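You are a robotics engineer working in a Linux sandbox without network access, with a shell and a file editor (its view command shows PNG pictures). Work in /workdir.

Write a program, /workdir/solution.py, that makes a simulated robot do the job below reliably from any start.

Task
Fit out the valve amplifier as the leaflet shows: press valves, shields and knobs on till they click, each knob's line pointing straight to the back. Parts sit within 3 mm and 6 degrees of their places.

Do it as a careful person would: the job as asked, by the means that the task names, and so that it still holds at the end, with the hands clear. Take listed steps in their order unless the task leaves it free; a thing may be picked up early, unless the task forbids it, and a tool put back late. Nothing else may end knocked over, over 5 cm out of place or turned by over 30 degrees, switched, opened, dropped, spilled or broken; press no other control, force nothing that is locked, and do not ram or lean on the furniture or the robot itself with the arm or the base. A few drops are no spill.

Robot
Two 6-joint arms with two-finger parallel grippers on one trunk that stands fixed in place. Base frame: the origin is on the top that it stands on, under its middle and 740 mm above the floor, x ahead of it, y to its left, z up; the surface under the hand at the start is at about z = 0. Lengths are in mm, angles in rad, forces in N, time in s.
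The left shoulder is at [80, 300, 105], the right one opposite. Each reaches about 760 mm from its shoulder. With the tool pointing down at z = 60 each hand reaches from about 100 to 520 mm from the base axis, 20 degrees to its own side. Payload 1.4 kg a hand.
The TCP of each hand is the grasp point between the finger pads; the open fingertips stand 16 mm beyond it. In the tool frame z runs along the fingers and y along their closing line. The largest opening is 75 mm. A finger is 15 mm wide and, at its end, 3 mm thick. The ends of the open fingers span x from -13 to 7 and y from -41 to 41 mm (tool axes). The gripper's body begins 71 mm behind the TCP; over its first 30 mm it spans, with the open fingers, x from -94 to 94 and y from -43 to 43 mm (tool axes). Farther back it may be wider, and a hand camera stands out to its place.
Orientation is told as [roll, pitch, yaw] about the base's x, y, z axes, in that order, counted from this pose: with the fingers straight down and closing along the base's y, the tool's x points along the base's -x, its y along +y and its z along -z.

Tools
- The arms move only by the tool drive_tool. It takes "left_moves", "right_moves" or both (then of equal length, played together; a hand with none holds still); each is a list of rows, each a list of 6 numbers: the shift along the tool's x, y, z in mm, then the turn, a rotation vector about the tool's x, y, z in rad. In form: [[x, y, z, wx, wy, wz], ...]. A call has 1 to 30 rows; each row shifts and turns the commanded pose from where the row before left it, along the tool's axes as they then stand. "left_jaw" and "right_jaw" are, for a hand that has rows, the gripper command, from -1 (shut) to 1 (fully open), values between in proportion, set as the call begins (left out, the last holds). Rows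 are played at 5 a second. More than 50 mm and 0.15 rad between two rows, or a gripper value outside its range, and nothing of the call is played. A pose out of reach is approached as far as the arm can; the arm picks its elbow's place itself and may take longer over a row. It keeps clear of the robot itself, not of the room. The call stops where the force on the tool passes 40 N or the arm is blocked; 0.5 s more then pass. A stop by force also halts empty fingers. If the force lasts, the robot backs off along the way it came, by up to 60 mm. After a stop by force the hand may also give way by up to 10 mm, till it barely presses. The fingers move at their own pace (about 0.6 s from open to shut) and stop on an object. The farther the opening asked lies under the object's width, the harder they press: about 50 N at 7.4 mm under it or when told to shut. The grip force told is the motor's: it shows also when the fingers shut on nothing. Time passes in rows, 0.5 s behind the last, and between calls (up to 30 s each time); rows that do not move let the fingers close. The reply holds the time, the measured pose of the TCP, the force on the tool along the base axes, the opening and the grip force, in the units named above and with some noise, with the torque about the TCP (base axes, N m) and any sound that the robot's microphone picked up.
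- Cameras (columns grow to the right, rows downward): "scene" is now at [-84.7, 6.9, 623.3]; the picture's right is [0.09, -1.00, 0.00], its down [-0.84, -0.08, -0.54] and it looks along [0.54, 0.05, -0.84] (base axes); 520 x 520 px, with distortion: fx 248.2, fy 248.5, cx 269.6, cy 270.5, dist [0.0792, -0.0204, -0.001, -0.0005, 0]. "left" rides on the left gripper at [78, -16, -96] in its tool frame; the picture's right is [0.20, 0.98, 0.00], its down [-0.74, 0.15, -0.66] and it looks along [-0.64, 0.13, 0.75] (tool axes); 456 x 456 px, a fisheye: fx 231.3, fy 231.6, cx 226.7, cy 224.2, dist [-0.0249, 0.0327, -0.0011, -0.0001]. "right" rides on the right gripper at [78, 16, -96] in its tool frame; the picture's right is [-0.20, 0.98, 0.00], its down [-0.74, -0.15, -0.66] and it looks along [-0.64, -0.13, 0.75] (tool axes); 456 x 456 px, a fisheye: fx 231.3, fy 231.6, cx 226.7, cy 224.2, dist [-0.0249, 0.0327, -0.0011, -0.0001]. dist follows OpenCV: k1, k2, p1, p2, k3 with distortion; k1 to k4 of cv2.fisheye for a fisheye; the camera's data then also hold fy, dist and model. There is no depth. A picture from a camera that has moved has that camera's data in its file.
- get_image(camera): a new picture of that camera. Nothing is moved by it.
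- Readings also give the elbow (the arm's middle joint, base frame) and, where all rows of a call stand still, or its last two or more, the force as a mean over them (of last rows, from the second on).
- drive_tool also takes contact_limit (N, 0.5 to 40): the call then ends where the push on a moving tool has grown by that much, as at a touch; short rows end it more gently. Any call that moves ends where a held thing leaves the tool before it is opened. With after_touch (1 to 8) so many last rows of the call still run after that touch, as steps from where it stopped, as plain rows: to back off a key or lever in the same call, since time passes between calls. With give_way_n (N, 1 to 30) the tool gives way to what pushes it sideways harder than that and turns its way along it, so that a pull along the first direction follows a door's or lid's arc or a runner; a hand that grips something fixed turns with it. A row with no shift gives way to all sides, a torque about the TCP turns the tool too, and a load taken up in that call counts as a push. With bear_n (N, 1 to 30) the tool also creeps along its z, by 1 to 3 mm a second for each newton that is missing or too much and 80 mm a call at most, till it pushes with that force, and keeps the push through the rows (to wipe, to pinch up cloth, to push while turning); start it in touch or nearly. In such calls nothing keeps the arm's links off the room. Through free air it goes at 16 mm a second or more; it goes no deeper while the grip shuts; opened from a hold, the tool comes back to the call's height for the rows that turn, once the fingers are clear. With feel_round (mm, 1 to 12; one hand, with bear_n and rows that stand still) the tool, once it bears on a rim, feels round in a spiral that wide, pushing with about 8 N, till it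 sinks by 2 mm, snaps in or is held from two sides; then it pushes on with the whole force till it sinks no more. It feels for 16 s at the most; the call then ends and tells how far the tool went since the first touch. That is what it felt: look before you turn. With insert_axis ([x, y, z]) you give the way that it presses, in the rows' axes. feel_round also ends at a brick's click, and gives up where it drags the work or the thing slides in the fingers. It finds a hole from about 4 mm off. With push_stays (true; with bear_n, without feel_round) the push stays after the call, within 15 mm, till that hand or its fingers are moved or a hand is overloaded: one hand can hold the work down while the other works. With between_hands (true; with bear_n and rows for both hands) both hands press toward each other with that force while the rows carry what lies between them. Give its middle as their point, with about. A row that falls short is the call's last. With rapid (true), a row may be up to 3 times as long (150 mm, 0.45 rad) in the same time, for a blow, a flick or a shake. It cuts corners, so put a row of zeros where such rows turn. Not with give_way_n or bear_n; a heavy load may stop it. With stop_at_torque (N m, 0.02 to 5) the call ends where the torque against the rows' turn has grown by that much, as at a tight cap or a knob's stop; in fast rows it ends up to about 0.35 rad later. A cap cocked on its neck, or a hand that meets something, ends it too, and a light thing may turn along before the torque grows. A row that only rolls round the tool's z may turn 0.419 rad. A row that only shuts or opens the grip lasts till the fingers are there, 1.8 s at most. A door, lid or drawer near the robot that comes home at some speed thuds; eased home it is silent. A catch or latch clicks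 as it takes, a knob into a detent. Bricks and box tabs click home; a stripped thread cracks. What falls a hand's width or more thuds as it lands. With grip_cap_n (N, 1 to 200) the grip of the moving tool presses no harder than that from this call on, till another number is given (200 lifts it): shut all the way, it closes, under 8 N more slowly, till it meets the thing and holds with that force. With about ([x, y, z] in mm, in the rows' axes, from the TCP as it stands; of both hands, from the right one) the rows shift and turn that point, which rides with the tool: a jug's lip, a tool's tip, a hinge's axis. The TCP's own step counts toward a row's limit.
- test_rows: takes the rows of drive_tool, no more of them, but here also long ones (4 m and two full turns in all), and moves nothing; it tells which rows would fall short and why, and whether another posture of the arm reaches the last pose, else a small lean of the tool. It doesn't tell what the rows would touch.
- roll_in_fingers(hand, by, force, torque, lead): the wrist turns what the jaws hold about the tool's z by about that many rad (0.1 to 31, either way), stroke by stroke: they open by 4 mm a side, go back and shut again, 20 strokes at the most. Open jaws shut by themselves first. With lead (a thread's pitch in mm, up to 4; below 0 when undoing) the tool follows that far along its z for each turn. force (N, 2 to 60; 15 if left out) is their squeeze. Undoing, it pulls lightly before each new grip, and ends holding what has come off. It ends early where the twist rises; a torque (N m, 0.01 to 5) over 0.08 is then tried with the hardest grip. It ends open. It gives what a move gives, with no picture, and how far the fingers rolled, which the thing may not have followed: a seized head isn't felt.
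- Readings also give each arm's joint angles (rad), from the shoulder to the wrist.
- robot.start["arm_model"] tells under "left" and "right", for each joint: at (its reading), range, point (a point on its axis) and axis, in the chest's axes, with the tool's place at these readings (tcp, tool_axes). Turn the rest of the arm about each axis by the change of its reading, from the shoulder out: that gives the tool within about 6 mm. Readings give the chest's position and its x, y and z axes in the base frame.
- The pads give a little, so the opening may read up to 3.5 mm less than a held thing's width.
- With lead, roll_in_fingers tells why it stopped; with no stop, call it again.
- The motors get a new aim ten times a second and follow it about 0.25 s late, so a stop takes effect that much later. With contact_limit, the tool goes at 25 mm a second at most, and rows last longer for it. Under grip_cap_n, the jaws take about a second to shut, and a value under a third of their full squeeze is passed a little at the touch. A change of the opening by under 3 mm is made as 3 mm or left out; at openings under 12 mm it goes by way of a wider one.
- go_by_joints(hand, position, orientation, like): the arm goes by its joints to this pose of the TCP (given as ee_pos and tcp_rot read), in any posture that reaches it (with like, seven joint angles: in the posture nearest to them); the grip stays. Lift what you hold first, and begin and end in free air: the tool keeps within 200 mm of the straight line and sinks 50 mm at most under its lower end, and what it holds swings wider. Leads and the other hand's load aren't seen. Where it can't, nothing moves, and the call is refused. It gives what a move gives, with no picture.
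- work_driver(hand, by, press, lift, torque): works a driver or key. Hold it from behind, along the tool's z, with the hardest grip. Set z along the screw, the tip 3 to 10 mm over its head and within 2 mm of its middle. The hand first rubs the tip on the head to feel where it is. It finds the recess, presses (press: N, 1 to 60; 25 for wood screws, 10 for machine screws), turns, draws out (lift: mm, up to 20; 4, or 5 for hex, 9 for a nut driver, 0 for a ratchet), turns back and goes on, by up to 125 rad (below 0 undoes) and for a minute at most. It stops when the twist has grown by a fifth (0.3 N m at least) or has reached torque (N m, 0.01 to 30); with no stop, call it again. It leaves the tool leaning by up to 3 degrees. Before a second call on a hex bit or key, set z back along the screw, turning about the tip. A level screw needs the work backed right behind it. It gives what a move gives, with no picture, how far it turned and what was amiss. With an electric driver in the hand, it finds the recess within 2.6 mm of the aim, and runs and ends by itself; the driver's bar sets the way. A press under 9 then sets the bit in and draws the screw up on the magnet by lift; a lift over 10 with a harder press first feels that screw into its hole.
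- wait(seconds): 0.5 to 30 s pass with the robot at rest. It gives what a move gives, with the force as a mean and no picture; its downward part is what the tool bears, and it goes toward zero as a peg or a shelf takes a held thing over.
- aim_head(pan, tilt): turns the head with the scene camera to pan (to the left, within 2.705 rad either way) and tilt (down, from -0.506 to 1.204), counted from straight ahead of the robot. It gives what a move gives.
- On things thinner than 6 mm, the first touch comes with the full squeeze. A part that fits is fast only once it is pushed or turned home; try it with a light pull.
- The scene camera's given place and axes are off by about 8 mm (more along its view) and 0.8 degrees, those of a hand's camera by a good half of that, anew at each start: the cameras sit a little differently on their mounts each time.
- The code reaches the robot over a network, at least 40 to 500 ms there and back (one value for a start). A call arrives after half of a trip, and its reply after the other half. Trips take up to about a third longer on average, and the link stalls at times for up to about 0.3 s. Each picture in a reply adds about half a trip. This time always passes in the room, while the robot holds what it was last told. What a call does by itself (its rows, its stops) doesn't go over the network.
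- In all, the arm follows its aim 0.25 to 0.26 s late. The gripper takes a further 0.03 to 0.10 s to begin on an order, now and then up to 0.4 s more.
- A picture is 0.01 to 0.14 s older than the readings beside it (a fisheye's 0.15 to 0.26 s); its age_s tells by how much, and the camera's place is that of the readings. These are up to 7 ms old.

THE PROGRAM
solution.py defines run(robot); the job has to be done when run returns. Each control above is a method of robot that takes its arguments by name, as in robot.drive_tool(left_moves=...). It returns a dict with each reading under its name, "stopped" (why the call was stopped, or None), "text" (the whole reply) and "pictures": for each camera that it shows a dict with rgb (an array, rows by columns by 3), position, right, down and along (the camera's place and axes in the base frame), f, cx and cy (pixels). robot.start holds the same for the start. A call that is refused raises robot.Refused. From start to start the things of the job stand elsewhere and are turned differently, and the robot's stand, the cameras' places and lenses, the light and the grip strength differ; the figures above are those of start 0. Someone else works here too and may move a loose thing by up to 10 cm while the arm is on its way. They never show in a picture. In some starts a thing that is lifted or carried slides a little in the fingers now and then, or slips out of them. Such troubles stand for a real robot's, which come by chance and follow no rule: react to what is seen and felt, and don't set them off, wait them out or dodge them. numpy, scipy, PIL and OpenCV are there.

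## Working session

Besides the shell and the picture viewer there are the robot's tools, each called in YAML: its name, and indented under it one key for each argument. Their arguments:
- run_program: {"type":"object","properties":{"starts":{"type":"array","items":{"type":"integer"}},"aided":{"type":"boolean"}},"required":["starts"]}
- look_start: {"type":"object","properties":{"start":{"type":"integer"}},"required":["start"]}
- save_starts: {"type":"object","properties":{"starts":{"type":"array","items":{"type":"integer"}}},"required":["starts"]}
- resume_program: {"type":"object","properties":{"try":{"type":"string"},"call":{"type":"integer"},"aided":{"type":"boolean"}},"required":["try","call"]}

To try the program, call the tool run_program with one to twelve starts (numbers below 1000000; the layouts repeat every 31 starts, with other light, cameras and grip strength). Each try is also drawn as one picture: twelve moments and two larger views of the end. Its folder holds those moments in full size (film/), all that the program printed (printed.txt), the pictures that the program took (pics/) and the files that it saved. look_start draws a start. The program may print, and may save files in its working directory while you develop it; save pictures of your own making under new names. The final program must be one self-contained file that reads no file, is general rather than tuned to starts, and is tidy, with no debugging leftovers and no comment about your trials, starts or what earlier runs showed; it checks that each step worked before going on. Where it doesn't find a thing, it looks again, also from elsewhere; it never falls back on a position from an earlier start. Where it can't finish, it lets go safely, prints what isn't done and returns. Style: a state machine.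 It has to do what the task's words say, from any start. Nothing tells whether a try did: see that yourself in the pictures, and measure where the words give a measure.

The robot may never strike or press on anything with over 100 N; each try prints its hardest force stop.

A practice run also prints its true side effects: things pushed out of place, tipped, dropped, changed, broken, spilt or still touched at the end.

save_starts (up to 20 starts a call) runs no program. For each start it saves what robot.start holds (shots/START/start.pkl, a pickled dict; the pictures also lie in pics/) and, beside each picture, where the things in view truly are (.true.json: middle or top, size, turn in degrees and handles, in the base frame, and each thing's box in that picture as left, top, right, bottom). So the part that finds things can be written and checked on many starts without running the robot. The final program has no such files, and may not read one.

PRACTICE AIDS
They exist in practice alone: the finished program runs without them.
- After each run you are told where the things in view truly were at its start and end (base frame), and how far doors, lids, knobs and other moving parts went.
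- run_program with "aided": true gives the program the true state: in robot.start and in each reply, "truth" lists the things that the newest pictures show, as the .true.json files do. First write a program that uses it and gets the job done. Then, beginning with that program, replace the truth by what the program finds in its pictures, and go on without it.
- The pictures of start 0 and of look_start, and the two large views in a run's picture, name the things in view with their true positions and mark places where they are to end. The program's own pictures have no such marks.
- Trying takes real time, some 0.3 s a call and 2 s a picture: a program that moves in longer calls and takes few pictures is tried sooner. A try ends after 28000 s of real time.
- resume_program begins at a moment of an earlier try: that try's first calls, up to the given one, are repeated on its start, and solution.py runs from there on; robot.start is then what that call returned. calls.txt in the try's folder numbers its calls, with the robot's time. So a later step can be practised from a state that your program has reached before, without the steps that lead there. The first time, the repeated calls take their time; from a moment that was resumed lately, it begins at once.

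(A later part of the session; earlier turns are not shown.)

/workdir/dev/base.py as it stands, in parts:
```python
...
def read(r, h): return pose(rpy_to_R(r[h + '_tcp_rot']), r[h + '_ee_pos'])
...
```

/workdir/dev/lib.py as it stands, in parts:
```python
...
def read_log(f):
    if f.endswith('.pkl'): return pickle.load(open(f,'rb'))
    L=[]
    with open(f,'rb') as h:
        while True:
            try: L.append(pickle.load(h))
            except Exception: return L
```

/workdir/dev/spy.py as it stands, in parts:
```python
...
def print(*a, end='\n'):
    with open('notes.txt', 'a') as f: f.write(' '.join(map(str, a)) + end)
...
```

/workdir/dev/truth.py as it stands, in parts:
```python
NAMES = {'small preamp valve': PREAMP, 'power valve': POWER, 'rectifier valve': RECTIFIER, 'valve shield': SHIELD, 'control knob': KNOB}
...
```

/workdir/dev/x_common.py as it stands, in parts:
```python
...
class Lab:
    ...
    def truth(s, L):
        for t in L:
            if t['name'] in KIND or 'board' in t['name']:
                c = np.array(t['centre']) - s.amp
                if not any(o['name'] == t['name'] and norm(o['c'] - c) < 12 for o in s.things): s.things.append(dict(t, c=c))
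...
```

```bash
cd /workdir && cat build.py dev/lib.py dev/truth.py dev/names.py dev/spy.py dev/collect.py dev/pack.py dev/notes.sh dev/v_seq.py dev/p_seq.py
```

```text
import glob,sys
parts=[open(f).read() for f in sorted(glob.glob('/workdir/src/[a-x]_*.py'))]
for f in sys.argv[1:]: parts.append(open(f).read())
open('/workdir/solution.py','w').write(''.join(parts))
compile(''.join(parts),'solution.py','exec')
import glob,pickle,sys,json,time
for f in sorted(glob.glob('/workdir/src/[a-x]_*.py')): exec(compile(open(f).read(),f,'exec'))
np.set_printoptions(precision=2,suppress=True,linewidth=200)
def load_net(name):
    flat=np.load(f'/workdir/data/{name}.npy');o=[];i=0
    for a,b in LAYERS: o.append(flat[i:i+(a+1)*b].reshape(a+1,b));i+=(a+1)*b
    globals()['WEIGHTS']=o
def read_log(f):
    if f.endswith('.pkl'): return pickle.load(open(f,'rb'))
    L=[]
    with open(f,'rb') as h:
        while True:
            try: L.append(pickle.load(h))
            except Exception: return L
NAMES = {'small preamp valve': PREAMP, 'power valve': POWER, 'rectifier valve': RECTIFIER, 'valve shield': SHIELD, 'control knob': KNOB}
def rough_part(t, amp, sign=1):
    k = NAMES[t['name']]; c = np.array(t['centre']) - amp; tilt = t['tilt'] * DEG
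    R = turn(2, (t['yaw'] + 90) * DEG) if t['tilt'] < 3 else turn(2, (t['yaw'] + 90 * sign) * DEG) @ turn(1, tilt)
    return Part(k, pose(R, c - k.length / 2 * R[:, 2]))
def view_of(e): return View(dict(e['pic'], rgb=cv2.imdecode(np.frombuffer(e['jpg'], np.uint8), 1)), e['T'])
def axis_of(az, tilt): return np.stack([np.cos(az) * np.sin(tilt), np.sin(az) * np.sin(tilt), np.cos(tilt) + 0 * az], -1)
UV4=np.stack(np.meshgrid(*[np.arange(114)*4+1.5]*2),-1).reshape(-1,2)
def depth_of(e,T=None):
    L=[(e['tool'],e['cam'],e['opening'])]
    if 'others' not in e and e['held'] and e['held'][2]!=e['cam']: L.append((e['held'][3],e['held'][2],next(k.width for k in KINDS if k.name==e['held'][0])-2))
    B=[np.column_stack([apply(T_,(h:=hand_spheres(SIDE[n],o))[:,:3]),h[:,3]]) for T_,n,o in L];B[0]=B[0][:78]
    B=np.concatenate(B+([e['others']] if 'others' in e else [])).astype('f');v=View(dict(e['pic'],rgb=np.zeros((456,456,3),'u1')),e['T']);r=v.rays(UV4).astype('f');c=B[:,:3]-v.eye.astype('f');al=r@c.T
    h=np.square(B[:,3])-np.square(c).sum(1)+al*al;d=np.where((h>0)&(al>20),al-np.sqrt(h.clip(0)),510).min(1)
    for b in AMPLIFIER[:4]:
        t=(b.centre-v.eye+np.array([-1,1])[:,None,None]*(b.half-2))/r;lo,hi=t.min(0).max(1),t.max(0).min(1);d=np.where((lo<hi)&(lo>0),np.minimum(d,lo),d)
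    d[(UV4[:,1]>345)&(np.abs(UV4[:,0]-228)<130)]=30
    return cv2.morphologyEx((d.clip(0,510)/2).astype('u1').reshape(114,114),cv2.MORPH_OPEN,np.ones((2,2)))
def add_unlisted(L):
    tracks=[]
    for i,e in enumerate(L):
        for l in e['labs']:
            if l['why']=='held': continue
            t=next((t for t in tracks if t['l']['k']==l['k'] and norm(t['l']['c']-l['c'])<4),None)
            if t is None: t=dict(l=l,first=0 if e['tag'] in('cal','survey','inspect') else i);tracks.append(t)
            t['last']=len(L) if abs(l['c'][1])<120 and l['c'][2]>60 else i
    for i,e in enumerate(L):
        for t in tracks:
            if t['first']<=i<=t['last'] and not any(m['k'] in(t['l']['k'],3) and norm(m['c']-t['l']['c'])<12 for m in e['labs']): e['labs'].append(dict(t['l'],why='unlisted'))
NAMES = {'small preamp valve': PREAMP, 'power valve': POWER, 'rectifier valve': RECTIFIER, 'valve shield': SHIELD, 'control knob': KNOB}


import pickle, time, traceback
np.set_printoptions(precision=1, suppress=True, linewidth=200)
_print = print
def print(*a, end='\n'):
    with open('notes.txt', 'a') as f: f.write(' '.join(map(str, a)) + end)
class Enough(Exception): pass
MINUTES, CALLS = 42, 2800
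class Spy(Job):
    def __init__(s, robot):
        super().__init__(robot); s.file = open('log.pkl', 'wb'); s.tag = ''; s.last = {}; s.now = 0; s.f = 0; s.calls = 0; s.t0 = time.time(); s.n = 0; s.truths = []
        s.rng = np.random.default_rng(int(abs(robot.start['pictures']['scene']['position'][0]) * 1000))
        get, drive, look, push = robot.get_image, robot.drive_tool, Arm.look, Arm.push
        def get_image(camera): s.calls += 1; s.last = get(camera=camera); return s.last
        def drive_tool(**k):
            s.calls += 1
            if s.calls > CALLS or time.time() - s.t0 > 60 * MINUTES: raise Enough
            r = drive(**k); s.now = r['time_s']; heard = [l[7:] for l in r['text'].split('\n') if l.startswith('heard') and l[7:] != 'snap']
            if r['stopped'] or 'out of reach' in r['text']:
                a = s.arms['right_moves' in k]
                print(f'\n  !! {s.tag} t={s.now} #{s.n}', a.name, 'q', np.round(a.joints_in(r), 2).tolist(), 'F', r[a.name + '_ft_force'], 'f', round(s.f), '|', ' / '.join(l for l in r['text'].split('\n') if not l.startswith(('left_', 'right_', 'chest', 'head', 'time', 'stops so')) and 'joints allow' not in l)[:200].replace('the commanded pose is now the measured one', ''))
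            elif heard: print(f' HEARD({heard[0]} {s.tag} #{s.n})', end='')
            return r
        def look_(a, pushing=False):
            v = look(a, pushing); s.log(v, pushing); return v
        def push_(a, T, p, f):
            s.f = f; push(a, T, p, f)
            if a.clicked: print(f' SNAP {f:.0f}', end='')
        robot.get_image, robot.drive_tool, Arm.look, Arm.push = get_image, drive_tool, look_, push_
        for name in 'start calibrate survey choose inspect make_plan pick lift carry align press retry release leave put_down review recover'.split():
            def state(name=name, f=getattr(s, name)):
                s.tag = name; r = f(); getattr(s, 'after_' + name, lambda: 0)(); return r
            state.__name__ = name; setattr(s, name, state)
    def after_start(s):
        w = s.arms[0].root @ inv(s.arms[0].cal.base); s.amp = np.round((w[:3, 3] - [35, 0, 0]) / 50) * 50 + [35, 0, 0]
    def log(s, v, pushing):
        v.truth = [t for t in s.last.get('truth', []) if t['name'] in NAMES]; s.n += 1
        s.truths = v.truth + s.truths[:600]; o = s.other(v.arm)
        pic = dict(s.last['pictures'][v.arm.name]); rgb = pic.pop('rgb')
        jpg = cv2.imencode('.jpg', np.asarray(rgb), [cv2.IMWRITE_JPEG_QUALITY, 95, cv2.IMWRITE_JPEG_SAMPLING_FACTOR, cv2.IMWRITE_JPEG_SAMPLING_FACTOR_444])[1].tobytes()
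        pickle.dump(dict(pic=pic, jpg=jpg, T=v.T, tool=v.tool, cam=v.arm.name, tag=s.tag, truth=s.last.get('truth', []), patches=v.patches, amp=s.amp, q=v.arm.q, pushing=pushing, time=s.now, opening=v.arm.opening, spread=getattr(v, 'spread', None),
            others=np.concatenate([np.column_stack([c.points, c.radii * f]) for c, f in zip(o.solids(), (.8, .8, .8, .8, 1))]).astype('f'), loose=[(KINDS.index(p.kind), p.T) for p in s.table.loose],
            held=(s.held.kind.name, s.held.T, s.plan.arm.name, s.plan.arm.T) if s.held else None), s.file); s.file.flush()
    def error(s, p, n=40):
        L = [t for t in s.truths[:n] if NAMES[t['name']] is p.kind]
        if not L: return np.zeros(3), '?'
        D = [norm(t['centre'] - s.amp - p.centre) for t in L]; t = L[next(i for i, d in enumerate(D) if d < min(D) + 12)]; d = p.centre - t['centre'] + s.amp
        return d, f"[{d[0]:.1f} {d[1]:.1f} {d[2]:.1f}] t{p.tilt / DEG:.0f}/{t['tilt']}" + (f" y{wrap(np.arctan2(p.T[1, 0], p.T[0, 0]) - (t['yaw'] + 90) * DEG) / DEG:.0f}" if p.kind is KNOB else '')
    def after_survey(s):
        print(f'\nSURVEY t={s.now:.0f} found', len(s.table.loose), 'lacking', [s.table.lacking(k) for k in KINDS], [(p.kind.name, p.centre.round(), s.error(p, 600)[1]) for p in s.table.loose if norm(s.error(p, 600)[0]) > 4], end='')
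    def after_inspect(s): print(f'\n#{s.n}', s.part.kind.name[:6], s.part.centre.round().astype(int).tolist(), s.error(s.part)[1], end='')
    def after_make_plan(s):
        p = s.plan; g = p.grasp; print(f' {p.arm.name[0]}{p.cost:.0f}@{np.arctan2(-g[2, 0], -g[2, 2]) / DEG:.0f}', 'seat' if p.seat else f'rest{p.goal.tilt / DEG:.0f}', end='')
    def after_carry(s): print('' if s.watcher else ' NOWATCH' if s.plan.seat else ' toRest', end='')
    def measure_held(s, *a, **k):
        old = s.held; s.seen = s.measure(*a, **k); d = norm(old.ends - s.held.ends).max()
        if d > 4: print(f' (shift {d:.0f} {s.tag})', end='')
        return s.seen
    def measure(s, *a, **k): return super().measure_held(*a, **k)
    def after_align(s): print(' | al', s.error(s.seen)[1], end='')
    def after_retry(s): print(' RETRY', end='')
    def after_leave(s): print(' LEFT', end='')
    def after_put_down(s): s.plan.arm.look(); print(' PUT', s.error(s.table.loose[-1])[1], end='')
    def after_release(s): print(' =>', s.error(s.plan.seat, 14)[1], end='')
    def after_review(s): print(f'\nREVIEW t={s.now:.0f}', [s.error(p, 60)[1] for p in s.table.fitted if p.kind is KNOB or norm(s.error(p, 60)[0]) > 1.8])
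def run(robot):
    s = Spy(robot)
    try: s.run()
    except Enough: print('\nENOUGH fitted', len(s.table.fitted))
    except Exception: print(traceback.format_exc()); _print('CRASH')
    print(f'calls {s.calls} pictures {s.n} minutes {(time.time() - s.t0) / 60:.0f} cpu {time.process_time():.0f}')
THETA = np.arange(720) * .5 * DEG; AXES = np.stack([np.sin(THETA), 0 * THETA, np.cos(THETA)], 1)
ROUNDS, LEAVE, DROP, RANDOM = 5, .25, 0., 1.
class Spy(Spy):
    def truth_near(s, kind, c, views, most):
        for v in views[::-1]:
            L = [t for t in v.truth if NAMES[t['name']] is kind and norm(t['centre'] - s.amp - c) < most]
            if L: return min(L, key=lambda t: norm(t['centre'] - s.amp - c))
    def from_truth(s, t, views, guess=None):
        k = NAMES[t['name']]; c = t['centre'] - s.amp; tilt = t['tilt'] * DEG; yaw = (t['yaw'] + 90) * DEG
        if t['tilt'] <= 6: return Part(k, pose(turn(2, yaw), c - k.length / 2 * EZ))
        flat = abs(t['tilt'] - 90) < 5; best = None
        near = sorted((v for v in views if shows(v, c)), key=lambda v: norm(v.eye - c))[:4]
        for az in (yaw + np.pi / 2 * np.arange(4)) if flat else np.arange(8) * np.pi / 4:
            p, sup = refined(Part(k, pose(turn(2, yaw))).placed(c, turn(2, az) @ turn(1, tilt) @ EZ), near, pose(p=c), (.1, .1, 20, .5, .5, .5), 2)
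            if best is None or sup.sum() > best[0]: best = sup.sum(), p, az
        az = np.arctan2(best[1].axis[1], best[1].axis[0]); a = turn(2, best[2] if flat and abs(wrap(az - best[2])) < .2 else az) @ turn(1, tilt) @ EZ
        side = turn(2, yaw) @ EY; x = unit(np.cross(side, a)); x = x if x @ turn(2, yaw) @ EX > 0 else -x
        return Part(k, pose(np.column_stack([x, np.cross(a, x), a]), c - k.length / 2 * a))
    def after_start(s):
        super().after_start(); T = s.table; T.finds_in = lambda v: []
        def find_parts(finds, views):
            for v in views[::-1]:
                for t in v.truth:
                    k = NAMES[t['name']]
                    if T.lacking(k) and not any(p.kind is k and norm(p.centre - t['centre'] + s.amp) < 14 for p in T.loose + T.fitted): T.loose.append(s.from_truth(t, views))
        def any_way_up(part, views):
            t = s.truth_near(part.kind, part.centre, views, 18)
            return (s.from_truth(t, views), np.ones(4)) if t else (part, np.zeros(4))
        T.find_parts, T.any_way_up = find_parts, any_way_up
    def with_line(s, knob, views, most=0):
        t = s.truth_near(KNOB, knob.centre, views, 12)
        if t and knob.tilt < 60 * DEG:
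            x = unit(np.cross(turn(2, (t['yaw'] + 90) * DEG) @ EY, knob.axis)); return Part(KNOB, pose(np.column_stack([x, np.cross(knob.axis, x), knob.axis]), knob.ends[0])), True
        return knob, False
    def check_place(s):
        p = s.plan.part; t = s.truth_near(p.kind, p.centre, [s.plan.arm.look()], 150); s.odds = None
        if t and norm(t['centre'] - s.amp - p.centre) > 3: raise Setback('moved')
    def verify(s, seat, views):
        t = s.truth_near(seat.kind, seat.centre, views, 25)
        if t and norm(t['centre'] - s.amp - seat.centre) > 4: print(' NOT HOME'); s.table.fitted.remove(seat); s.table.loose.append(s.from_truth(t, views))
    def measure(s, watcher=None, pushing=False, **k):
        views = [s.plan.arm.look(pushing)] + ([watcher.look()] if watcher else [])
        if not s.holds(): raise Setback('slipped')
        tool, held = views[0].tool, s.held; t = s.truth_near(held.kind, apply(tool, held.centre), views, 30)
        if t:
            if s.odds is None: s.odds = np.exp(-np.square(wrap(THETA - np.arctan2(held.axis[0], held.axis[2])) / DEG) / 2) + 1e-9; s.run_n = 0
            c = apply(inv(tool), t['centre'] - s.amp); moved_ = norm((c - held.centre)[::2]) > 1.1; s.run_n = 1 if moved_ else min(s.run_n + 1, 4); g = np.arange(-360, 360) * .5
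            kernel = (g == 0) + .03 * np.exp(-np.abs(g) / .5) + (.02 if moved_ else 3e-4) * np.exp(-np.abs(g) / 6) + 1e-9
            s.odds = np.fft.irfft(np.fft.rfft(s.odds) * np.fft.rfft(np.fft.ifftshift(kernel))).clip(1e-14) * (np.exp(-np.square((np.arccos((AXES @ tool[2, :3]).clip(-1, 1)) / DEG - t['tilt']) / .6) / 2) + 1e-10); s.odds /= s.odds.sum()
            held = held.placed(held.centre + (c - held.centre) / s.run_n, AXES[s.odds.argmax()])
        part = Part(held.kind, tool @ held.T)
        if part.kind is KNOB: part, s.line_read = s.with_line(part, views)
        s.held = Part(part.kind, inv(tool) @ part.T)
        if s.tag == 'press': print(' foot', part.ends[0] - s.plan.seat.ends[0], end='')
        return part
    def choose(s):
        for k in KINDS:
            if not hasattr(k, 'base'): k.base = k.costs
            phi = np.arctan2(-k.grasps[:, 2, 0], -k.grasps[:, 2, 2]); k.costs = k.base * (1 - .7 * RANDOM) + RANDOM * (s.rng.uniform(0, 2.5, len(k.base)) + 6 * np.abs(phi - s.rng.uniform(-.2, .8)).clip(max=.8))
        return super().choose()
    def pick(s):
        r = super().pick(); s.shown = False; return r
    def carry(s):
        if s.plan.seat and not s.shown: s.shown = True; s.tag = 'show'; s.show(); s.tag = 'carry'
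        return super().carry()
    def show(s):
        arm, rng, k = s.plan.arm, s.rng, s.held.kind; w = s.other(arm); done = 0
        for _ in range(300):
            if done == ROUNDS: break
            free = [x for x in SEATS if x.kind is k and x not in s.table.fitted]; r = rng.random()
            at = free[rng.integers(len(free))].ends[0] + rng.normal(size=3) * [5, 5, 0] + (k.lift - 4 + abs(rng.normal()) * 12) * EZ if r < .55 else np.array([rng.uniform(-90, 60), rng.uniform(-110, 110), DECK + rng.uniform(14, 60)])
            R = rot(rng.normal(size=3) * [1, 1, 0] * rng.choice([.08, .25])) @ turn(2, rng.normal() * .5) @ s.goal_tool()[:3, :3]; q = arm.readings_for(pose(R, at - R @ s.held.ends[0]))
            if Space(arm, s.table.solids(), None, s.held.balls()).clearance(q[None])[0] < 4: continue
            with suppress(NoWay):
                if Space(arm, w.solids(), None, s.held.balls()).clearance(q[None])[0] < 4 or min(o.distance(apply(arm.cal.frames(q)[6], hand_spheres(arm.side, 30)[:, :3])).min() for o in w.solids()) < 45: s.park(w)
                done += 1; s.go(arm, q); c = apply(arm.T, s.held.ends[0]) + 8 * EZ
                Q, eyes = viewpoints(w, s.table.solids(), c, rng, (130, 260), .25, arm.solids(), 8000)
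                if len(Q): s.go(w, Q[(travel(Q - w.q) / 600 + norm(eyes - c) / 70 + 2 * rng.random(len(Q))).argmin()])
                s.measure_held(w)
        s.park(w)
    def press(s):
        if s.rng.random() < LEAVE and s.held.kind is not KNOB and not s.plan.part.stands_at(s.plan.seat):
            arm, k, foot = s.plan.arm, s.held.kind, s.held.ends[0]; rim = s.plan.seat.ends[0, 2] + k.entry; arm.clicked = False
            arm.sink(foot, rim - 3); arm.push_till_click(s.goal_tool(), foot, (4, 8))
            if arm.clicked: return s.release
            return s.leave if s.measure_held(s.watcher, True).ends[0, 2] < rim - 2 or k is SHIELD else s.retry
        return super().press()
# moves run logs to data/ and drops the runs' pictures
import sys,os,shutil
for d in sys.argv[1:]:
    if os.path.exists(d+'/log.pkl'): shutil.move(d+'/log.pkl','data/'+os.path.basename(d.rstrip('/'))+'.log')
    shutil.rmtree(d+'/pics',ignore_errors=True)
for d in "$@"; do echo "=== $d"; sed -E -e 's/ \[-?0\.0 -?0\.0 -?0\.0\]//g' -e 's/Setback in/SB/' -e 's/(left|right) hand out of reach, approached as far as the arm can: row [0-9]+ \(row [0-9]+:/OOR/' -e 's/stopped in row [0-9]+ \((left|right) hand\): //' -e 's/the force on the tool passed its limit at/FORCE/' -e 's/ \(the readings are from after the stop\);//' -e 's/SB [a-z_]+: the (left|right) arm was stopped.*//' -e 's/there is no clear way for the/NOWAY/' -e 's/al \[-?0\.[0-6] -?0\.[0-6] -?0\.[0-9]\] t[01]\/[01]/al/g' -e 's/foot \[ ?-?0\.[0-9]? +-?0\.[0-9]? +([0-9.]+) ?\]/f\1/g' -e 's/ F \[[^]]*\]//' -e 's/; short by.*//' $d/notes.txt | grep -v '^ *$' | uniq | cut -c1-${W:-260}; done
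exec(open('dev/lib.py').read()); exec(open('dev/truth.py').read())
sys.path.insert(0,'dev')
from show import show
items=[]
for a in sys.argv[1:]:
    r,idx=a.split(':');L=read_log(glob.glob(f'data/{r.replace("/","_start")}.*')[0])
    for i in map(int,idx.split(',')):
        e=L[i];v=view_of(e);items.append((f"{r} {i} {e['tag']} {e['cam'][0]} p{e['patches']} w{e['opening']:.0f}",255*(v.rgb/255)**.75))
show(items,'/tmp/a.png',cols=min(len(items),4) if len(items)<13 else 5,scale=.8 if len(items)<13 else .65)
exec(open('dev/lib.py').read()); exec(open('dev/truth.py').read())
np.set_printoptions(precision=1)
for a in sys.argv[1:]:
    r,idx,word=a.split(':');L=read_log(glob.glob(f'data/{r.replace("/","_start")}.*')[0]);i0,i1=map(int,idx.split('-'));print('--',a)
    for i in range(i0,i1+1):
        e=L[i]
        if e['held'] and e['held'][2]!=e['cam']: continue
        ts=sorted([t for t in e['truth'] if word in t['name'] and t['name'] in NAMES],key=lambda t:norm(t['centre']-e['amp']-e['tool'][:3,3]))[:1]
        print(i,e['tag'],e['cam'][0],int(e['time']),'p',e['patches'],'w',e['opening'],'q',np.round(e['q'],2).tolist(),'tcp',e['tool'][:3,3],*[(t['centre']-e['amp'],t['tilt'],'in tool',apply(inv(e['tool']),t['centre']-e['amp']),'ytilt',round(np.arcsin(e['tool'][2,1])/DEG,1)) for t in ts])
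```

```bash
cd /workdir && cat dev/train.py dev/labels0.py dev/t_held.py dev/t_find.py dev/embed.py dev/vis.py
```

```text
import os
os.environ['OPENBLAS_NUM_THREADS']='1'
exec(open('dev/lib.py').read()); exec(open('dev/truth.py').read())
import multiprocessing as mp
cv2.setNumThreads(1)
F=np.float32
def grid(H,W,step,pad=0): return np.stack(np.meshgrid((np.arange(-pad,W//step+pad)+.5)*step-W/2,(np.arange(-pad,H//step+pad)+.5)*step-H/2),-1)
SHAPES=[(128,64),(96,80),(64,96)];GR={s:(grid(*s,4),grid(*s,8,1)) for s in SHAPES}
def crop(e,v,rng,target,up,shape,aug=True):
    H,Wd=shape;CELL,GC=GR[shape];d=target-v.eye;D=norm(d);s=PIXEL*np.exp(rng.normal()*rng.choice([.05,.15])*aug)
    z=d/D;x=unit(np.cross(-up,z));A=np.column_stack([x,np.cross(z,x),z])
    if aug and rng.random()<.5: A=A*[-1,1,1]
    m=v.project(target+s*GC@A[:,:2].T).astype(F);m=cv2.resize(m,(Wd+16,H+16),interpolation=cv2.INTER_LINEAR)[8:-8,8:-8]
    im=cv2.remap(v.rgb,m,None,cv2.INTER_LINEAR).astype(F);level=e['level']
    if aug:
        if rng.random()<.25: im=cv2.GaussianBlur(im,(0,0),rng.uniform(.4,1.))
        gain=np.exp(rng.normal()*.2);gam=np.exp(rng.normal()*.12)
        im=F(level*gain)*(im/F(level))**F(gam)*np.exp(rng.normal(size=3)*.07).astype(F);level=level*gain*np.exp(rng.normal()*.15)
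        if rng.random()<.5: k=np.exp(rng.normal()*.2);im=cv2.transform(im,np.eye(3)*k+(1-k)/3)
        if rng.random()<.35: im+=cv2.resize(rng.standard_normal((H*3//4,Wd*3//4,3),F),(Wd,H))*F(rng.uniform(1,5))
        im=im.clip(0,255)
    cls=np.zeros(CELL.shape[:2],int);w=np.ones(cls.shape,F);off=np.zeros(cls.shape+(2,2),F);depth=np.full(cls.shape,1e9);who=np.full(cls.shape,-1);rng_=np.zeros(cls.shape);wo=np.zeros(cls.shape,F)
    ends=(e['ends']-v.eye)@A;pp=ends[...,:2]/np.maximum(ends[...,2:],1)*D/s
    for n in np.flatnonzero((ends[...,2].min(1)>30)&(np.abs(pp.mean(1))<[Wd/2+80,H/2+80]).all(1)):
        l=e['labs'][n];k=KINDS[l['k']];p=pp[n];z=ends[n,:,2].mean();sc=D/z/s
        if l['a'] is None: m_=norm(CELL-p[0])<(k.length/2+10)*sc;w[m_]=0;cls[m_]=0;wo[m_]=0;depth[m_]=0;continue
        q=p.mean(0)+(p-p.mean(0))*(1-min(1.2*k.radius/k.length,.5));u=q[1]-q[0];t=((CELL-q[0])@u/(u@u+1e-6)).clip(0,1);dist=norm(CELL-q[0]-t[...,None]*u)/sc
        zz=z-12*(k is SHIELD);inside=(dist<k.radius*.85)&(zz<depth);du=(p[1]-p[0])/(k.length*sc);amiss=abs(du[0]) if du[1]<0 else norm(du)
        if amiss>.62: w[inside]=1;cls[inside]=0;wo[inside]=0;depth[inside]=zz;continue
        w[(dist<k.radius*1.25+1)&(cls==0)]=0;ok=amiss<.36 and .65<sc*PIXEL<1.5 and l['why']!='unlisted'
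        cls[inside]=(l['k']+1)*ok;depth[inside]=zz;off[inside]=(p-CELL[inside][:,None]);w[inside]=ok;wo[inside]=ok*l.get('trust',1);who[inside]=n;d0,d1=norm(ends[n]);rng_[inside]=d0+(d1-d0)*t[inside]-.7*k.radius
    if cls.any():
        i,j=np.nonzero(cls);uv=m[i*4+2,j*4+2];out=~v.inside(uv,0);px=(uv/4).astype(int).clip(0,113);dd=rng_[i,j]
        maybe=e['lo'][px[:,1],px[:,0]]<dd/2;sure=(e['hi'][px[:,1],px[:,0]]<dd/2)|out
        w[i[maybe],j[maybe]]=.1;wo[i[maybe],j[maybe]]*=.6;cls[i[sure],j[sure]]=0;wo[i[sure],j[sure]]=0;w[i[sure],j[sure]]=.6
    return np.log(im+F(10))-F(np.log(level+10)),cls,w,off,wo,who,e['noise']/PIXEL
def prepare(S):
    for e in S:
        v=view_of(e);e['level']=np.exp(np.log(v.rgb[::4,::4]+10.).mean())-10;e['c']=c=np.array([l['c'] for l in e['labs']]).reshape(-1,3)
        e['ends']=np.array([l['c']+np.outer([-.5,.5],(l['a'] if l['a'] is not None else 0*EZ)*KINDS[l['k']].length) for l in e['labs']]).reshape(-1,2,3)
        e['p']=np.array([{'held':5,'lying':4,'stand':1,'unknown':.001,'unlisted':.001}[l['why']] for l in e['labs']])*(norm(c-v.eye)<400)*v.inside(v.project(c),5)*(200/norm(c-v.eye))**1.5 if len(c) else np.zeros(0)
        e['lo']=cv2.erode(e['depth'],np.ones((3,3)));e['hi']=cv2.dilate(e['depth'],np.ones((3,3)))
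        if len(c):
            P=e['ends'][:,:1]+(e['ends'][:,1:]-e['ends'][:,:1])*np.linspace(.1,.9,7)[:,None];px=(v.project(P)/4).astype(int).clip(0,113);R=np.array([KINDS[l['k']].radius for l in e['labs']])
            e['vis']=(e['depth'][px[...,1],px[...,0]]>(norm(P-v.eye)-R[:,None])/2).mean(1);e['p']*=.05+e['vis']
        del e['depth']
def batch(S,rng,n):
    while n>0:
        e=S[np.searchsorted(PS,rng.random())];v=view_of(e);p=e['p']
        for _ in range(4):
            up=EZ if rng.random()<.3 else rng.normal(size=3);shape=SHAPES[rng.integers(3)];r=rng.random()
            if p.sum()>.01 and r<.86:
                l=e['labs'][rng.choice(len(p),p=p/p.sum())];t=l['c'];k=KINDS[l['k']]
                if r<.74 and l['a'] is not None:
                    up=l['a']+rng.normal(size=3)*rng.choice([.05,.17]);seen=norm(np.cross(up,unit(t-v.eye)))*k.length;shape=SHAPES[0 if seen>50 else 1 if rng.random()<.7 else 2]
                    if r<.06: up=-up
                t=t+rng.normal(size=3)*rng.choice([4,8,12])
            else:
                r=v.rays(rng.uniform(50,400,2));t=v.eye+r*np.clip((v.eye[2]-rng.uniform(10,80))/max(-r[2],.01),100,420)
            n-=1;yield crop(e,v,rng,t,up,shape)
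def nb(x,step=(1,1)):
    H,W,C=x.shape;a,b=step;p=np.zeros((H+2*a,W+2*b,C),F);p[a:-a,b:-b]=x;s=p.strides
    return np.ndarray((H,W,3,3,C),F,p,0,(s[0],s[1],s[0]*a,s[1]*b,s[2])).reshape(H,W,9*C)
def s2d(x): H,W,C=x.shape;return x.reshape(H//2,2,W//2,2,C).transpose(0,2,1,3,4).reshape(H//2,W//2,4*C)
def d2s(x): H,W,C=x.shape;return x.reshape(H,W,2,2,C//4).transpose(0,2,1,3,4).reshape(2*H,2*W,C//4)
def step(Wt,FL,G,x,cls,w,off,wo,who,noise):
    X={}
    def dense(i,x): X[i]=x.reshape(-1,x.shape[-1]);y=X[i]@Wt[i][1:];y+=Wt[i][0];return y.reshape(*x.shape[:2],-1)
    def back(i,g,need=True):
        g2=g.reshape(-1,g.shape[-1]);G[i][1:]+=X[i].T@g2;G[i][0]+=ONE[:len(g2)]@g2
        if need: return (g2@Wt[i][1:].T).reshape(*g.shape[:2],-1)
    def act(i,g): g*=(X[i]>0).reshape(g.shape);return g
    def res(i,x,d=(1,1)): return x+dense(i+1,np.maximum(dense(i,nb(x,d)),0))
    def res_back(i,g,d=(1,1)):
        h=act(i+1,back(i+1,g));back(i,h,False);return g+(nb(h,d).reshape(-1,9*h.shape[2])@FL[i]).reshape(g.shape)
    fine=res(2,dense(1,s2d(np.maximum(dense(0,nb(s2d(x))),0))));c=dense(4,s2d(np.maximum(fine,0)))
    for j,d in enumerate(DILATIONS): c=res(5+2*j,c,d)
    j=5+2*len(DILATIONS);y=dense(j+2,np.maximum(res(j,fine+c.repeat(2,0).repeat(2,1)),0))
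    g=np.zeros_like(y);z=y[...,:6];p=np.exp(z-z.max(-1,keepdims=True));p/=p.sum(-1,keepdims=True);oh=np.eye(6,dtype=F)[cls];pt=(p*oh).sum(-1)
    g[...,:6]=(p-oh)*(w*(.4+1-pt))[...,None];ce=-(np.log(pt+1e-9)*w).sum();m=(cls>0)&(wo>0);stat=np.zeros(8);stat[0]=ce/100
    if m.any():
        ym=y[m];e=ym[:,6:10]*8-off[m].reshape(-1,4);r=np.sqrt(e*e+.02);ls=ym[:,10:].clip(-2,4);s0=np.exp(ls);s=s0+noise;k=.22*np.sqrt(s)*wo[m][:,None]*(.6 if noise>1.5 else 1)
        ge=e/(r*s)*k;gs=(1/s-r/s**2)*s0*k;wm=who[m];stat[1:3]=np.log(r).mean(1).sum(),len(r)
        for n in np.unique(wm):
            sel=wm==n
            if sel.sum()<14 or wo[m][sel].mean()<.65*wo[m][sel].max(): continue
            a=1/s0[sel]**2;tot=a.sum(0);a/=tot;E=(a*e[sel]).sum(0);sp=np.sqrt(8/tot)+noise;R=np.sqrt(E*E+(.6*noise)**2);gE=POOL*E/R/np.sqrt(sp)*wo[m][sel].max()*(.4 if noise>1.5 else 1)
            ge[sel]+=gE*a;gs[sel]+=(gE*a*(e[sel]-E)*-2*.3).clip(-.5,.5)
            if noise<.5: stat[3:7]+=np.log(np.abs(E)+.3);stat[7]+=1
        g[m,6:10]=ge*8*.4;g[m,10:]=gs*((ls>-2)|(gs<0))*((ls<4)|(gs>0))
    g=res_back(j,act(j+2,back(j+2,g/100)));gc=g[::2,::2]+g[1::2,::2]+g[::2,1::2]+g[1::2,1::2]
    for j,d in list(enumerate(DILATIONS))[::-1]: gc=res_back(5+2*j,gc,d)
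    g=res_back(2,g+d2s(act(4,back(4,gc))));back(0,d2s(act(1,back(1,g))),False);return stat
ONE=np.ones(8192,F);POOL=float(os.environ.get('POOL',4))
def split(flat):
    o=[];i=0
    for a,b in LAYERS: o.append(flat[i:i+(a+1)*b].reshape(a+1,b));i+=(a+1)*b
    return o
SIZE=sum((a+1)*b for a,b in LAYERS)
def grads(flat,out,rng,B):
    Wt=split(flat);out[:]=0;G=split(out);FL={i:np.ascontiguousarray(W[1:].reshape(9,-1,W.shape[1])[::-1].transpose(0,2,1).reshape(9*W.shape[1],-1)) for i,W in enumerate(Wt) if len(W)==289}
    return np.sum([step(Wt,FL,G,*s) for s in batch(S,rng,B)],0)
def orth(M):
    T=M.shape[0]>M.shape[1];X=(M.T if T else M)/(np.linalg.norm(M)+1e-9)
    for _ in range(5): A=X@X.T;X=3.4445*X+(-4.775*A+2.0315*A@A)@X
    return X.T if T else X
def quantised(flat,levels=LEVELS if 'LEVELS' in globals() else 5.):
    q=flat.copy()
    for i,W in enumerate(split(q)):
        s=W[1:].std()/(levels if len(W)==289 else 4*levels);W[1:]=np.round(W[1:]/s).clip(-127,127)*s
    return q
if __name__=='__main__':
    name,sets,steps,lr=sys.argv[1],sys.argv[2],int(sys.argv[3]),float(sys.argv[4]);B=8
    S=[e for f in sets.split(',') for e in pickle.load(open(f,'rb'))];PS=np.array([e.get('weight',{'cal':.4,'survey':1.5,'inspect':1.5,'held':.6,'watch':.6}.get(e['tag'],1)) for e in S]);PS=np.cumsum(PS/PS.sum());PS[-1]=1;prepare(S)
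    sh=[np.frombuffer(mp.RawArray('f',SIZE),F) for _ in range(2)];rng=np.random.default_rng(int(time.time()));flat=np.zeros(SIZE,F)
    for i,W in enumerate(split(flat)): W[1:]=rng.normal(size=W[1:].shape)*np.sqrt(2/len(W))*(.2 if len(W)==33 else 1)
    split(flat)[-1][0,[0,10,11,12,13]]=3,2,2,2,2
    if len(sys.argv)>5: flat=np.load(sys.argv[5])
    a,b=mp.Pipe()
    def work():
        r=np.random.default_rng(int(time.time())+1)
        while b.recv(): b.send(grads(sh[0],sh[1],r,B))
    mp.get_context('fork').Process(target=work,daemon=True).start()
    g=np.zeros(SIZE,F);m=g.copy();v=g.copy();acc=0;t0=time.time();gn=None
    for it in range(1,steps+1):
        sh[0][:]=flat;a.send(1);st=grads(sh[0],g,rng,B)+a.recv();g+=sh[1];acc=acc+st
        n=np.linalg.norm(g);gn=n if gn is None else .98*gn+.02*min(n,2*gn);g*=min(1,1.5*gn/n)
        rate=lr*min(it/200,1,(steps-it)/(.7*steps)+.005);m=.95*m+.05*g;v=.995*v+.005*g*g;adam=m/(1-.95**it)/(np.sqrt(v/(1-.995**it))+1e-9);nest=.95*m+.05*g
        for i,(W,M,A) in enumerate(zip(split(flat),split(nest),split(adam))):
            if i==len(LAYERS)-1: W-=rate*.15*A
            else: W[0]-=rate*.2*A[0];W[1:]-=rate*(orth(M[1:])+.02*W[1:])
        if it%1000==0 or it==100:
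            k=100 if it==100 else 1000;print(it,f'{time.time()-t0:.0f}s ce {acc[0]/k/16:.3f} err {np.exp(acc[1]/acc[2]):.2f} pooled {np.exp(acc[3:7]/max(acc[7],1))-.3}',flush=True);acc=0;np.save(f'data/{name}.npy',flat)
    np.save(f'data/{name}.npy',flat)
exec(open('dev/lib.py').read()); exec(open('dev/truth.py').read())
import os
table=pickle.load(open('data/lying0.tab','rb'));flip={6,7,11,13,15,16,21,22,23,25,26,27,28,30,33,34,36,37};skip={1,8,9}
out=[];cnt={}
for f in sorted(glob.glob('data/01[89]*.pkl')):
    first=len(out)
    for e in pickle.load(open(f,'rb')):
        labs=[];held=None
        if e['held']:
            k=next(k for k in KINDS if k.name==e['held'][0]);held=Part(k,(e['tool'] if e['cam']==e['held'][2] else e['held'][3])@e['held'][1])
        for t in e['truth']:
            if t['name'] not in NAMES: continue
            k=NAMES[t['name']];c=np.array(t['centre'])-e['amp'];a=None;why='unknown'
            if held and held.kind is k and norm(held.centre-c)<12:
                if abs(held.tilt/DEG-t['tilt'])<1.6 or t['tilt']<=1:
                    a=axis_of(np.arctan2(held.T[1,2],held.T[0,2]),(held.tilt+t['tilt']*DEG)/2 if t['tilt']>1 else t['tilt']*DEG*.5);why='held'
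                    c=held.centre.clip(c-.5,c+.5)*.5+c*.5
            elif t['tilt']<=1: a=EZ;why='stand'
            else:
                for n,(g,name,c0,az,tilt) in table.items():
                    if g==os.path.basename(f) and name==t['name'] and norm(c0-c)<5 and abs(tilt-t['tilt'])<3 and n not in skip: a=axis_of(az+np.pi*(n in flip),t['tilt']*DEG);why='lying'
            cnt[why]=cnt.get(why,0)+1;labs.append(dict(k=KINDS.index(k),c=c,a=a,why=why))
        labs=[l for l in labs if not(l['k']==2 and any(m['k']==3 and norm(m['c']-l['c'])<14 for m in labs))]
        out.append(dict(jpg=e['jpg'],pic=e['pic'],T=e['T'],labs=labs,noise=.3 if e['patches']>=10 else .7 if e['patches']>=5 else 1.6,tag=e['tag'],run=os.path.basename(f),depth=depth_of(e)))
    add_unlisted(out[first:])
print(cnt,len(out));pickle.dump(out,open('data/train0.set','wb'))
import os;os.environ['OPENBLAS_NUM_THREADS']='1'
exec(open('dev/lib.py').read()); exec(open('dev/truth.py').read());load_net(sys.argv[1])
L=pickle.load(open(sys.argv[2],'rb'));R={}
for i,e in enumerate(L):
    if e['tag'] not in('align',) or not e['held']: continue
    k=next(k for k in KINDS if k.name==e['held'][0]);own=e['cam']==e['held'][2];tool=e['tool'] if own else e['held'][3];p=Part(k,tool@e['held'][1])
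    ts=[t for t in e['truth'] if NAMES.get(t['name']) is k and norm(t['centre']-e['amp']-p.centre)<14]
    if not ts: R.setdefault((k.name,own,'unlisted'),[]).append([0]*6);continue
    t=ts[0];c=t['centre']-e['amp'];v=view_of(e);v.doubt=.3
    a=np.linspace(-np.pi,np.pi,1441);A=np.stack([np.sin(a),0*a,np.cos(a)],1)@tool[:3,:3].T;tl=np.arccos(A[:,2])/DEG;m=tl.argmin();best=None
    for s in(1,-1):
        idx=(m+s*np.arange(300))%1440;j=idx[np.abs(tl[idx]-t['tilt']).argmin()];q=p.placed(c,A[j]);S=Sighting(v,q);d=S.ends-S.cut.places(q.ends)
        if best is None or np.square(d).sum()<best[0]: best=(np.square(d).sum(),d,S.share)
    y=apply(inv(tool),c)[1]
    R.setdefault((k.name,own,'p8' if e['patches']>=8 else 'few'),[]).append([*best[1].ravel(),best[2],y])
for key in sorted(R):
    a=np.array(R[key]);print(key,len(a),'med',np.median(a,0),'mabs',np.median(np.abs(a[:,:4]),0),'p90',np.percentile(np.abs(a[:,:4]),90,axis=0))
tr=[(round(e['time']),t['name'][:6],t['centre']-e['amp'],t['tilt']) for e in L[100:300:12] for t in e['truth'] if t['name'] in('power valve','small preamp valve') and abs(t['centre'][1]-e['amp'][1])<70]
print([(a,b,int(c[1]),int(c[2]),d) for a,b,c,d in tr])
print(L[200]['truth'][:3])
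import os;os.environ['OPENBLAS_NUM_THREADS']='1'
exec(open('dev/lib.py').read()); exec(open('dev/truth.py').read());load_net(sys.argv[1])
for f in sys.argv[2:]:
    L=[e for e in pickle.load(open(f,'rb')) if e['tag'] in('survey','inspect','cal')];amp=L[0]['amp'];T=[];B={}
    for e in L[::-1]:
        for t in e['truth']:
            if t['name'] in NAMES and not any(o['name']==t['name'] and norm(np.subtract(o['centre'],t['centre']))<15 for o in T): T.append(t)
            if 'board' in t['name']: B[1. if 'valve' in t['name'] else -1.]=t
    V=[]
    for e in L:
        if e['tag']=='survey': v=view_of(e);v.doubt=.35 if e['patches']>=8 else 1.5;V.append(v)
    if len(V)<12: continue
    t0=time.time();tb=Table(pose(p=amp));o=f[9:-4]+' '
    for s in(1.,-1.):
        b=locate_board(V,s)
        if b is None: o+='NOBOARD ';continue
        tb.boards[s]=b;o+=f"b{(b[:2,3]-(B[s]['centre']-amp)[:2]).round()}{np.arctan2(b[1,0],b[0,0])/DEG-B[s]['yaw']-90:.0f} "
    F=[x for v in V for x in tb.finds_in(v)];t1=time.time();tb.find_parts(F,V);o+=f'{len(F)} finds {t1-t0:.0f}+{time.time()-t1:.0f}s';E=[]
    for p in tb.loose:
        t=min((t for t in T if NAMES[t['name']] is p.kind),key=lambda t:norm(t['centre']-amp-p.centre),default=None);d=p.centre-(t['centre']-amp) if t else np.ones(3)*99
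        if norm(d)>6 or abs(p.tilt/DEG-t['tilt'])>8: o+=f" [{p.kind.name} {p.centre.round()} d{d.round()} tilt {p.tilt/DEG:.0f}/{t and t['tilt']}]"
        if norm(d)<15: T.remove(t);E.append(d)
    I=[]
    for e in L:
        if e['tag']=='inspect': v=view_of(e);v.doubt=.35 if e['patches']>=8 else 1.5;I.append(v)
    for p in tb.loose:
        if p.tilt>.05:
            q,sup=tb.any_way_up(p,sorted(I,key=lambda v:norm(v.eye-p.centre)+999*(not shows(v,p.centre)))[:4]);ang=np.arccos(min(q.axis@p.axis,1))/DEG
            if ang>6 or p.kind is KNOB: o+=f' <{p.kind.name} {p.centre.round()} turned {ang:.0f} tilt {q.tilt/DEG:.0f} {sup}>'
            p.T=q.T
    print(o,'rms',np.sqrt(np.square(E).mean(0)),'MISSED',[(t['name'],t['centre']-amp,t['tilt']) for t in T],flush=True)
    pickle.dump((amp,tb.boards,[(KINDS.index(p.kind),p.T) for p in tb.loose]),open('data/found_'+f[9:],'wb'))
exec(open('dev/lib.py').read());load_net(sys.argv[1]);levels=float(sys.argv[2]);Q=[];scales=[]
for W in WEIGHTS:
    s=float(f'{max(W[1:].std()/(levels if len(W)==289 else 4*levels),np.abs(W).max()/127):.3g}');scales.append(s);Q.append(np.round(W/s).clip(-127,127).astype(np.int8).ravel())
c=zlib.compressobj(9,zlib.DEFLATED,15,9,zlib.Z_HUFFMAN_ONLY);t=base64.b85encode(c.compress(np.concatenate(Q).tobytes())+c.flush()).decode()
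open('src/w_weights.py','w').write('''

# ---------------------------------------------------------------- the network's weights

def unpack_weights(scales, text):
    """A matrix for each layer, with the biases in its first row; they are kept as whole multiples of its scale."""
    numbers = np.frombuffer(zlib.decompress(base64.b85decode(text)), np.int8).astype(np.float32)
    pieces = np.split(numbers, np.cumsum([(inputs + 1) * outputs for inputs, outputs in LAYERS]))
    return [scale * piece.reshape(-1, outputs) for scale, piece, (_, outputs) in zip(scales, pieces, LAYERS)]


WEIGHTS = unpack_weights(
    ['''+', '.join(map(str,scales[:len(scales)//2]))+',\n     '+', '.join(map(str,scales[len(scales)//2:]))+'],\n'+'\n'.join(f"    '{t[i:i+124]}'" for i in range(0,len(t),124))+')\n');print(len(t))
import sys
argv=sys.argv; sys.argv=['x']
__name__='x'
exec(open('dev/train.py').read())
sys.path.insert(0,'dev'); from show import show
S=pickle.load(open(argv[1],'rb'));rng=np.random.default_rng(int(argv[3]));W=split(np.load(argv[2]));items=[];S=[S[i] for i in rng.permutation(len(S))[:1500]];prepare(S);res={}
for e in S:
    v=view_of(e)
    for n,l in enumerate(e['labs']):
        if e['p'][n]<.3 or l['why'] in('unknown','unlisted'): continue
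        x,cls,w,off,wo,who,noise=crop(e,v,rng,l['c']+rng.normal(size=3)*2,l['a']+rng.normal(size=3)*.05,(128,64),False);m=(who==n)&(wo>0)
        if m.sum()<20 or e['vis'][n]<.4: continue
        y=network(x,W);C=GR[128,64][0];p=np.exp(y[...,:6]);p/=p.sum(-1,keepdims=True);a=np.exp(-2*y[m][:,10:])*p[m][:,l['k']+1,None];E=(a*(y[m][:,6:10]*8-off[m].reshape(-1,4))).sum(0)/a.sum(0)
        key=(KINDS[l['k']].name[:5],l['why'] if l['why']!='held' else e['tag'],'deck' if abs(l['c'][1])<130 and l['c'][2]>60 else 'off');res.setdefault(key,[]).append([*E*PIXEL,p[m][:,l['k']+1].mean()])
        if len(items)<48 and rng.random()<.03 and (len(argv)<5 or argv[4] in str(key)):
            I=cv2.resize((np.exp(x)*80-10).clip(0,255).astype(np.uint8),None,fx=2,fy=2,interpolation=cv2.INTER_CUBIC);t=off[m][0]+C[m][0]+[32,64]
            for i in(0,1): cv2.circle(I,tuple((t[i]*2).astype(int).tolist()),2,(0,255,0),-1);cv2.circle(I,tuple(((t[i]+E[2*i:2*i+2])*2).astype(int).tolist()),2,(255,0,255),-1)
            items.append((f"{e['tag']} {e['noise']}",I))
for k in sorted(res): r=np.array(res[k]);print(k,len(r),'med',np.median(np.abs(r[:,:4]),0),'p90',np.percentile(np.abs(r[:,:4]),90,0),'p',r[:,4].mean().round(2))
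show(items,'/tmp/a.png',cols=12,scale=.9)
```

```bash
cd /workdir && tail -4 data/net0.log && cat > /tmp/t.py <<'E'
exec(open('dev/lib.py').read()); exec(open('dev/truth.py').read())
L=read_log('data/022_start105.log');print(len(L))
import collections
print(collections.Counter(e['tag'] for e in L))
e=L[120];print(e['tag'],e['cam'],e['held'] and e['held'][0]);print([t for t in e['truth'] if t['name'] in NAMES][:3]);print(e['pic'].keys())
print(set(t['name'] for e in L for t in e['truth']))
print(max(t['tilt'] for f in glob.glob('data/022*') for e in read_log(f) for t in e['truth'] if t['name'] in NAMES))
L=read_log('data/020_start44.pkl');print(len(L),L[0].keys(),collections.Counter(e['tag'] for e in L))
E
python3 /tmp/t.py; cat dev/show.py; cat dev/lab0.py
```

```text
27000 1124s ce 0.272 err 1.76 pooled [1.15 1.73 1.33 2.02]
28000 1161s ce 0.264 err 1.73 pooled [1.12 1.7  1.33 2.03]
29000 1197s ce 0.260 err 1.70 pooled [1.1  1.65 1.31 1.92]
30000 1233s ce 0.255 err 1.68 pooled [1.12 1.66 1.34 1.93]
443
Counter({'show': 128, 'align': 80, 'survey': 49, 'inspect': 38, 'pick': 34, 'lift': 30, 'release': 26, 'calibrate': 24, 'press': 24, 'put_down': 4, 'review': 4, 'retry': 2})
press right power valve
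[{'name': 'small preamp valve', 'centre': [257.0, 407.0, 39.0], 'size': [21.0, 21.0, 58.0], 'yaw': -90.0, 'tilt': 0, 'foot_top_z': [10.0, 68.0]}, {'name': 'small preamp valve', 'centre': [150.0, 324.0, 10.0], 'size': [21.0, 21.0, 58.0], 'yaw': -129.0, 'tilt': 91, 'foot_top_z': [-3.0, 23.0]}, {'name': 'small preamp valve', 'centre': [257.0, 283.0, 39.0], 'size': [21.0, 21.0, 58.0], 'yaw': -90.0, 'tilt': 0, 'foot_top_z': [10.0, 68.0]}]
dict_keys(['position', 'right', 'down', 'along', 'f', 'cx', 'cy', 'fy', 'dist', 'model', 'age_s'])
{'power valve', 'control knob', 'blue patch lead', 'valve board', 'red patch plug', 'knob board', 'blue patch plug', 'rectifier valve', 'red patch lead', 'small preamp valve', 'amplifier leaflet', 'valve amplifier chassis', 'valve shield'}
180
2225 dict_keys(['pic', 'jpg', 'T', 'tool', 'cam', 'tag', 'truth', 'patches', 'amp', 'q', 'pushing', 'time', 'opening', 'others', 'loose', 'held']) Counter({'align': 1303, 'retry': 208, 'inspect': 203, 'press': 148, 'survey': 105, 'lift': 94, 'pick': 87, 'calibrate': 24, 'put_down': 17, 'release': 16, 'leave': 12, 'review': 8})
import pickle,sys,numpy as np
from PIL import Image,ImageDraw
def show(items,out='/tmp/a.png',cols=3,scale=1.0,crop=None):
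    ims=[]
    for lab,rgb in items:
        im=Image.fromarray(np.asarray(rgb).astype(np.uint8))
        if crop: im=im.crop(crop)
        im=im.resize((int(im.width*scale),int(im.height*scale)),Image.LANCZOS);ImageDraw.Draw(im).text((3,3),str(lab),fill=(255,255,0));ims.append(im)
    w=max(i.width for i in ims);h=max(i.height for i in ims);M=Image.new('RGB',(w*cols,h*((len(ims)+cols-1)//cols)))
    for i,im in enumerate(ims):M.paste(im,(i%cols*w,i//cols*h))
    M.save(out)
exec(open('dev/lib.py').read()); exec(open('dev/truth.py').read())
sys.path.insert(0,'dev')
from show import show
import os
items=[];table={}
for f in sorted(glob.glob('data/01[89]*.pkl')):
    L=[e for e in pickle.load(open(f,'rb')) if e['tag'] in('survey','inspect')];groups=[]
    for e in L:
        v=view_of(e)
        for t in e['truth']:
            if t['name'] in NAMES and t['tilt']>60:
                c=np.array(t['centre'])-e['amp']
                g=next((g for g in groups if g['name']==t['name'] and norm(g['c']-c)<10),None)
                if g is None: g=dict(name=t['name'],c=c,obs=[],t=t);groups.append(g)
                if norm(c-v.eye)<290 and v.inside(v.project(c),25): g['obs'].append((v,c,t))
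    for g in groups:
        k=NAMES[g['name']];az=np.arange(0,360,2)*DEG;A=axis_of(az,g['t']['tilt']*DEG);S=np.zeros(len(az))
        if len(g['obs'])<2: continue
        for v,c,t in g['obs']:
            im=np.log(cv2.GaussianBlur(v.rgb.astype('f'),(0,0),.8)+10);n=unit(np.cross(A,c-v.eye))
            P=c+A[:,None,None]*np.linspace(-.36,.36,16)[:,None,None]*k.length+n[:,None,None]*np.arange(-k.radius-2,k.radius+2.1,1)[:,None]
            I=sample(im,v.project(P));d=np.diff(I,axis=2);S+=np.sqrt(np.square(d.mean(1)).sum(-1)).sum(1)-.5*np.sqrt(d.var(1).sum(-1)).sum(1)
        i=S.argmax();a=A[i];row=[];sc=[]
        for s in(-1,1):
            v,c,t=max(g['obs'],key=lambda o:unit(o[0].eye-o[1])@a*s-norm(o[0].eye-o[1])/600)
            F=frame_along(unit(c-v.eye),a);u,w=np.meshgrid(np.arange(-45,45,1.),np.arange(-22,22,1.));row.append(sample(v.rgb,v.project(c+u[...,None]*F[:,0]+w[...,None]*F[:,1])))
        im=(255*(np.vstack(row)/255)**.75).astype(np.uint8);n=len(items);items.append((f"{n} t{g['t']['tilt']} {int(wrap(2*(az[i]-g['t']['yaw']*DEG-np.pi/2))/2/DEG)}",im));table[n]=(os.path.basename(f),g['name'],g['c'],az[i],g['t']['tilt'])
pickle.dump(table,open('data/lying0.tab','wb'));show(items,'/tmp/a.png',cols=10,scale=1.6)
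```

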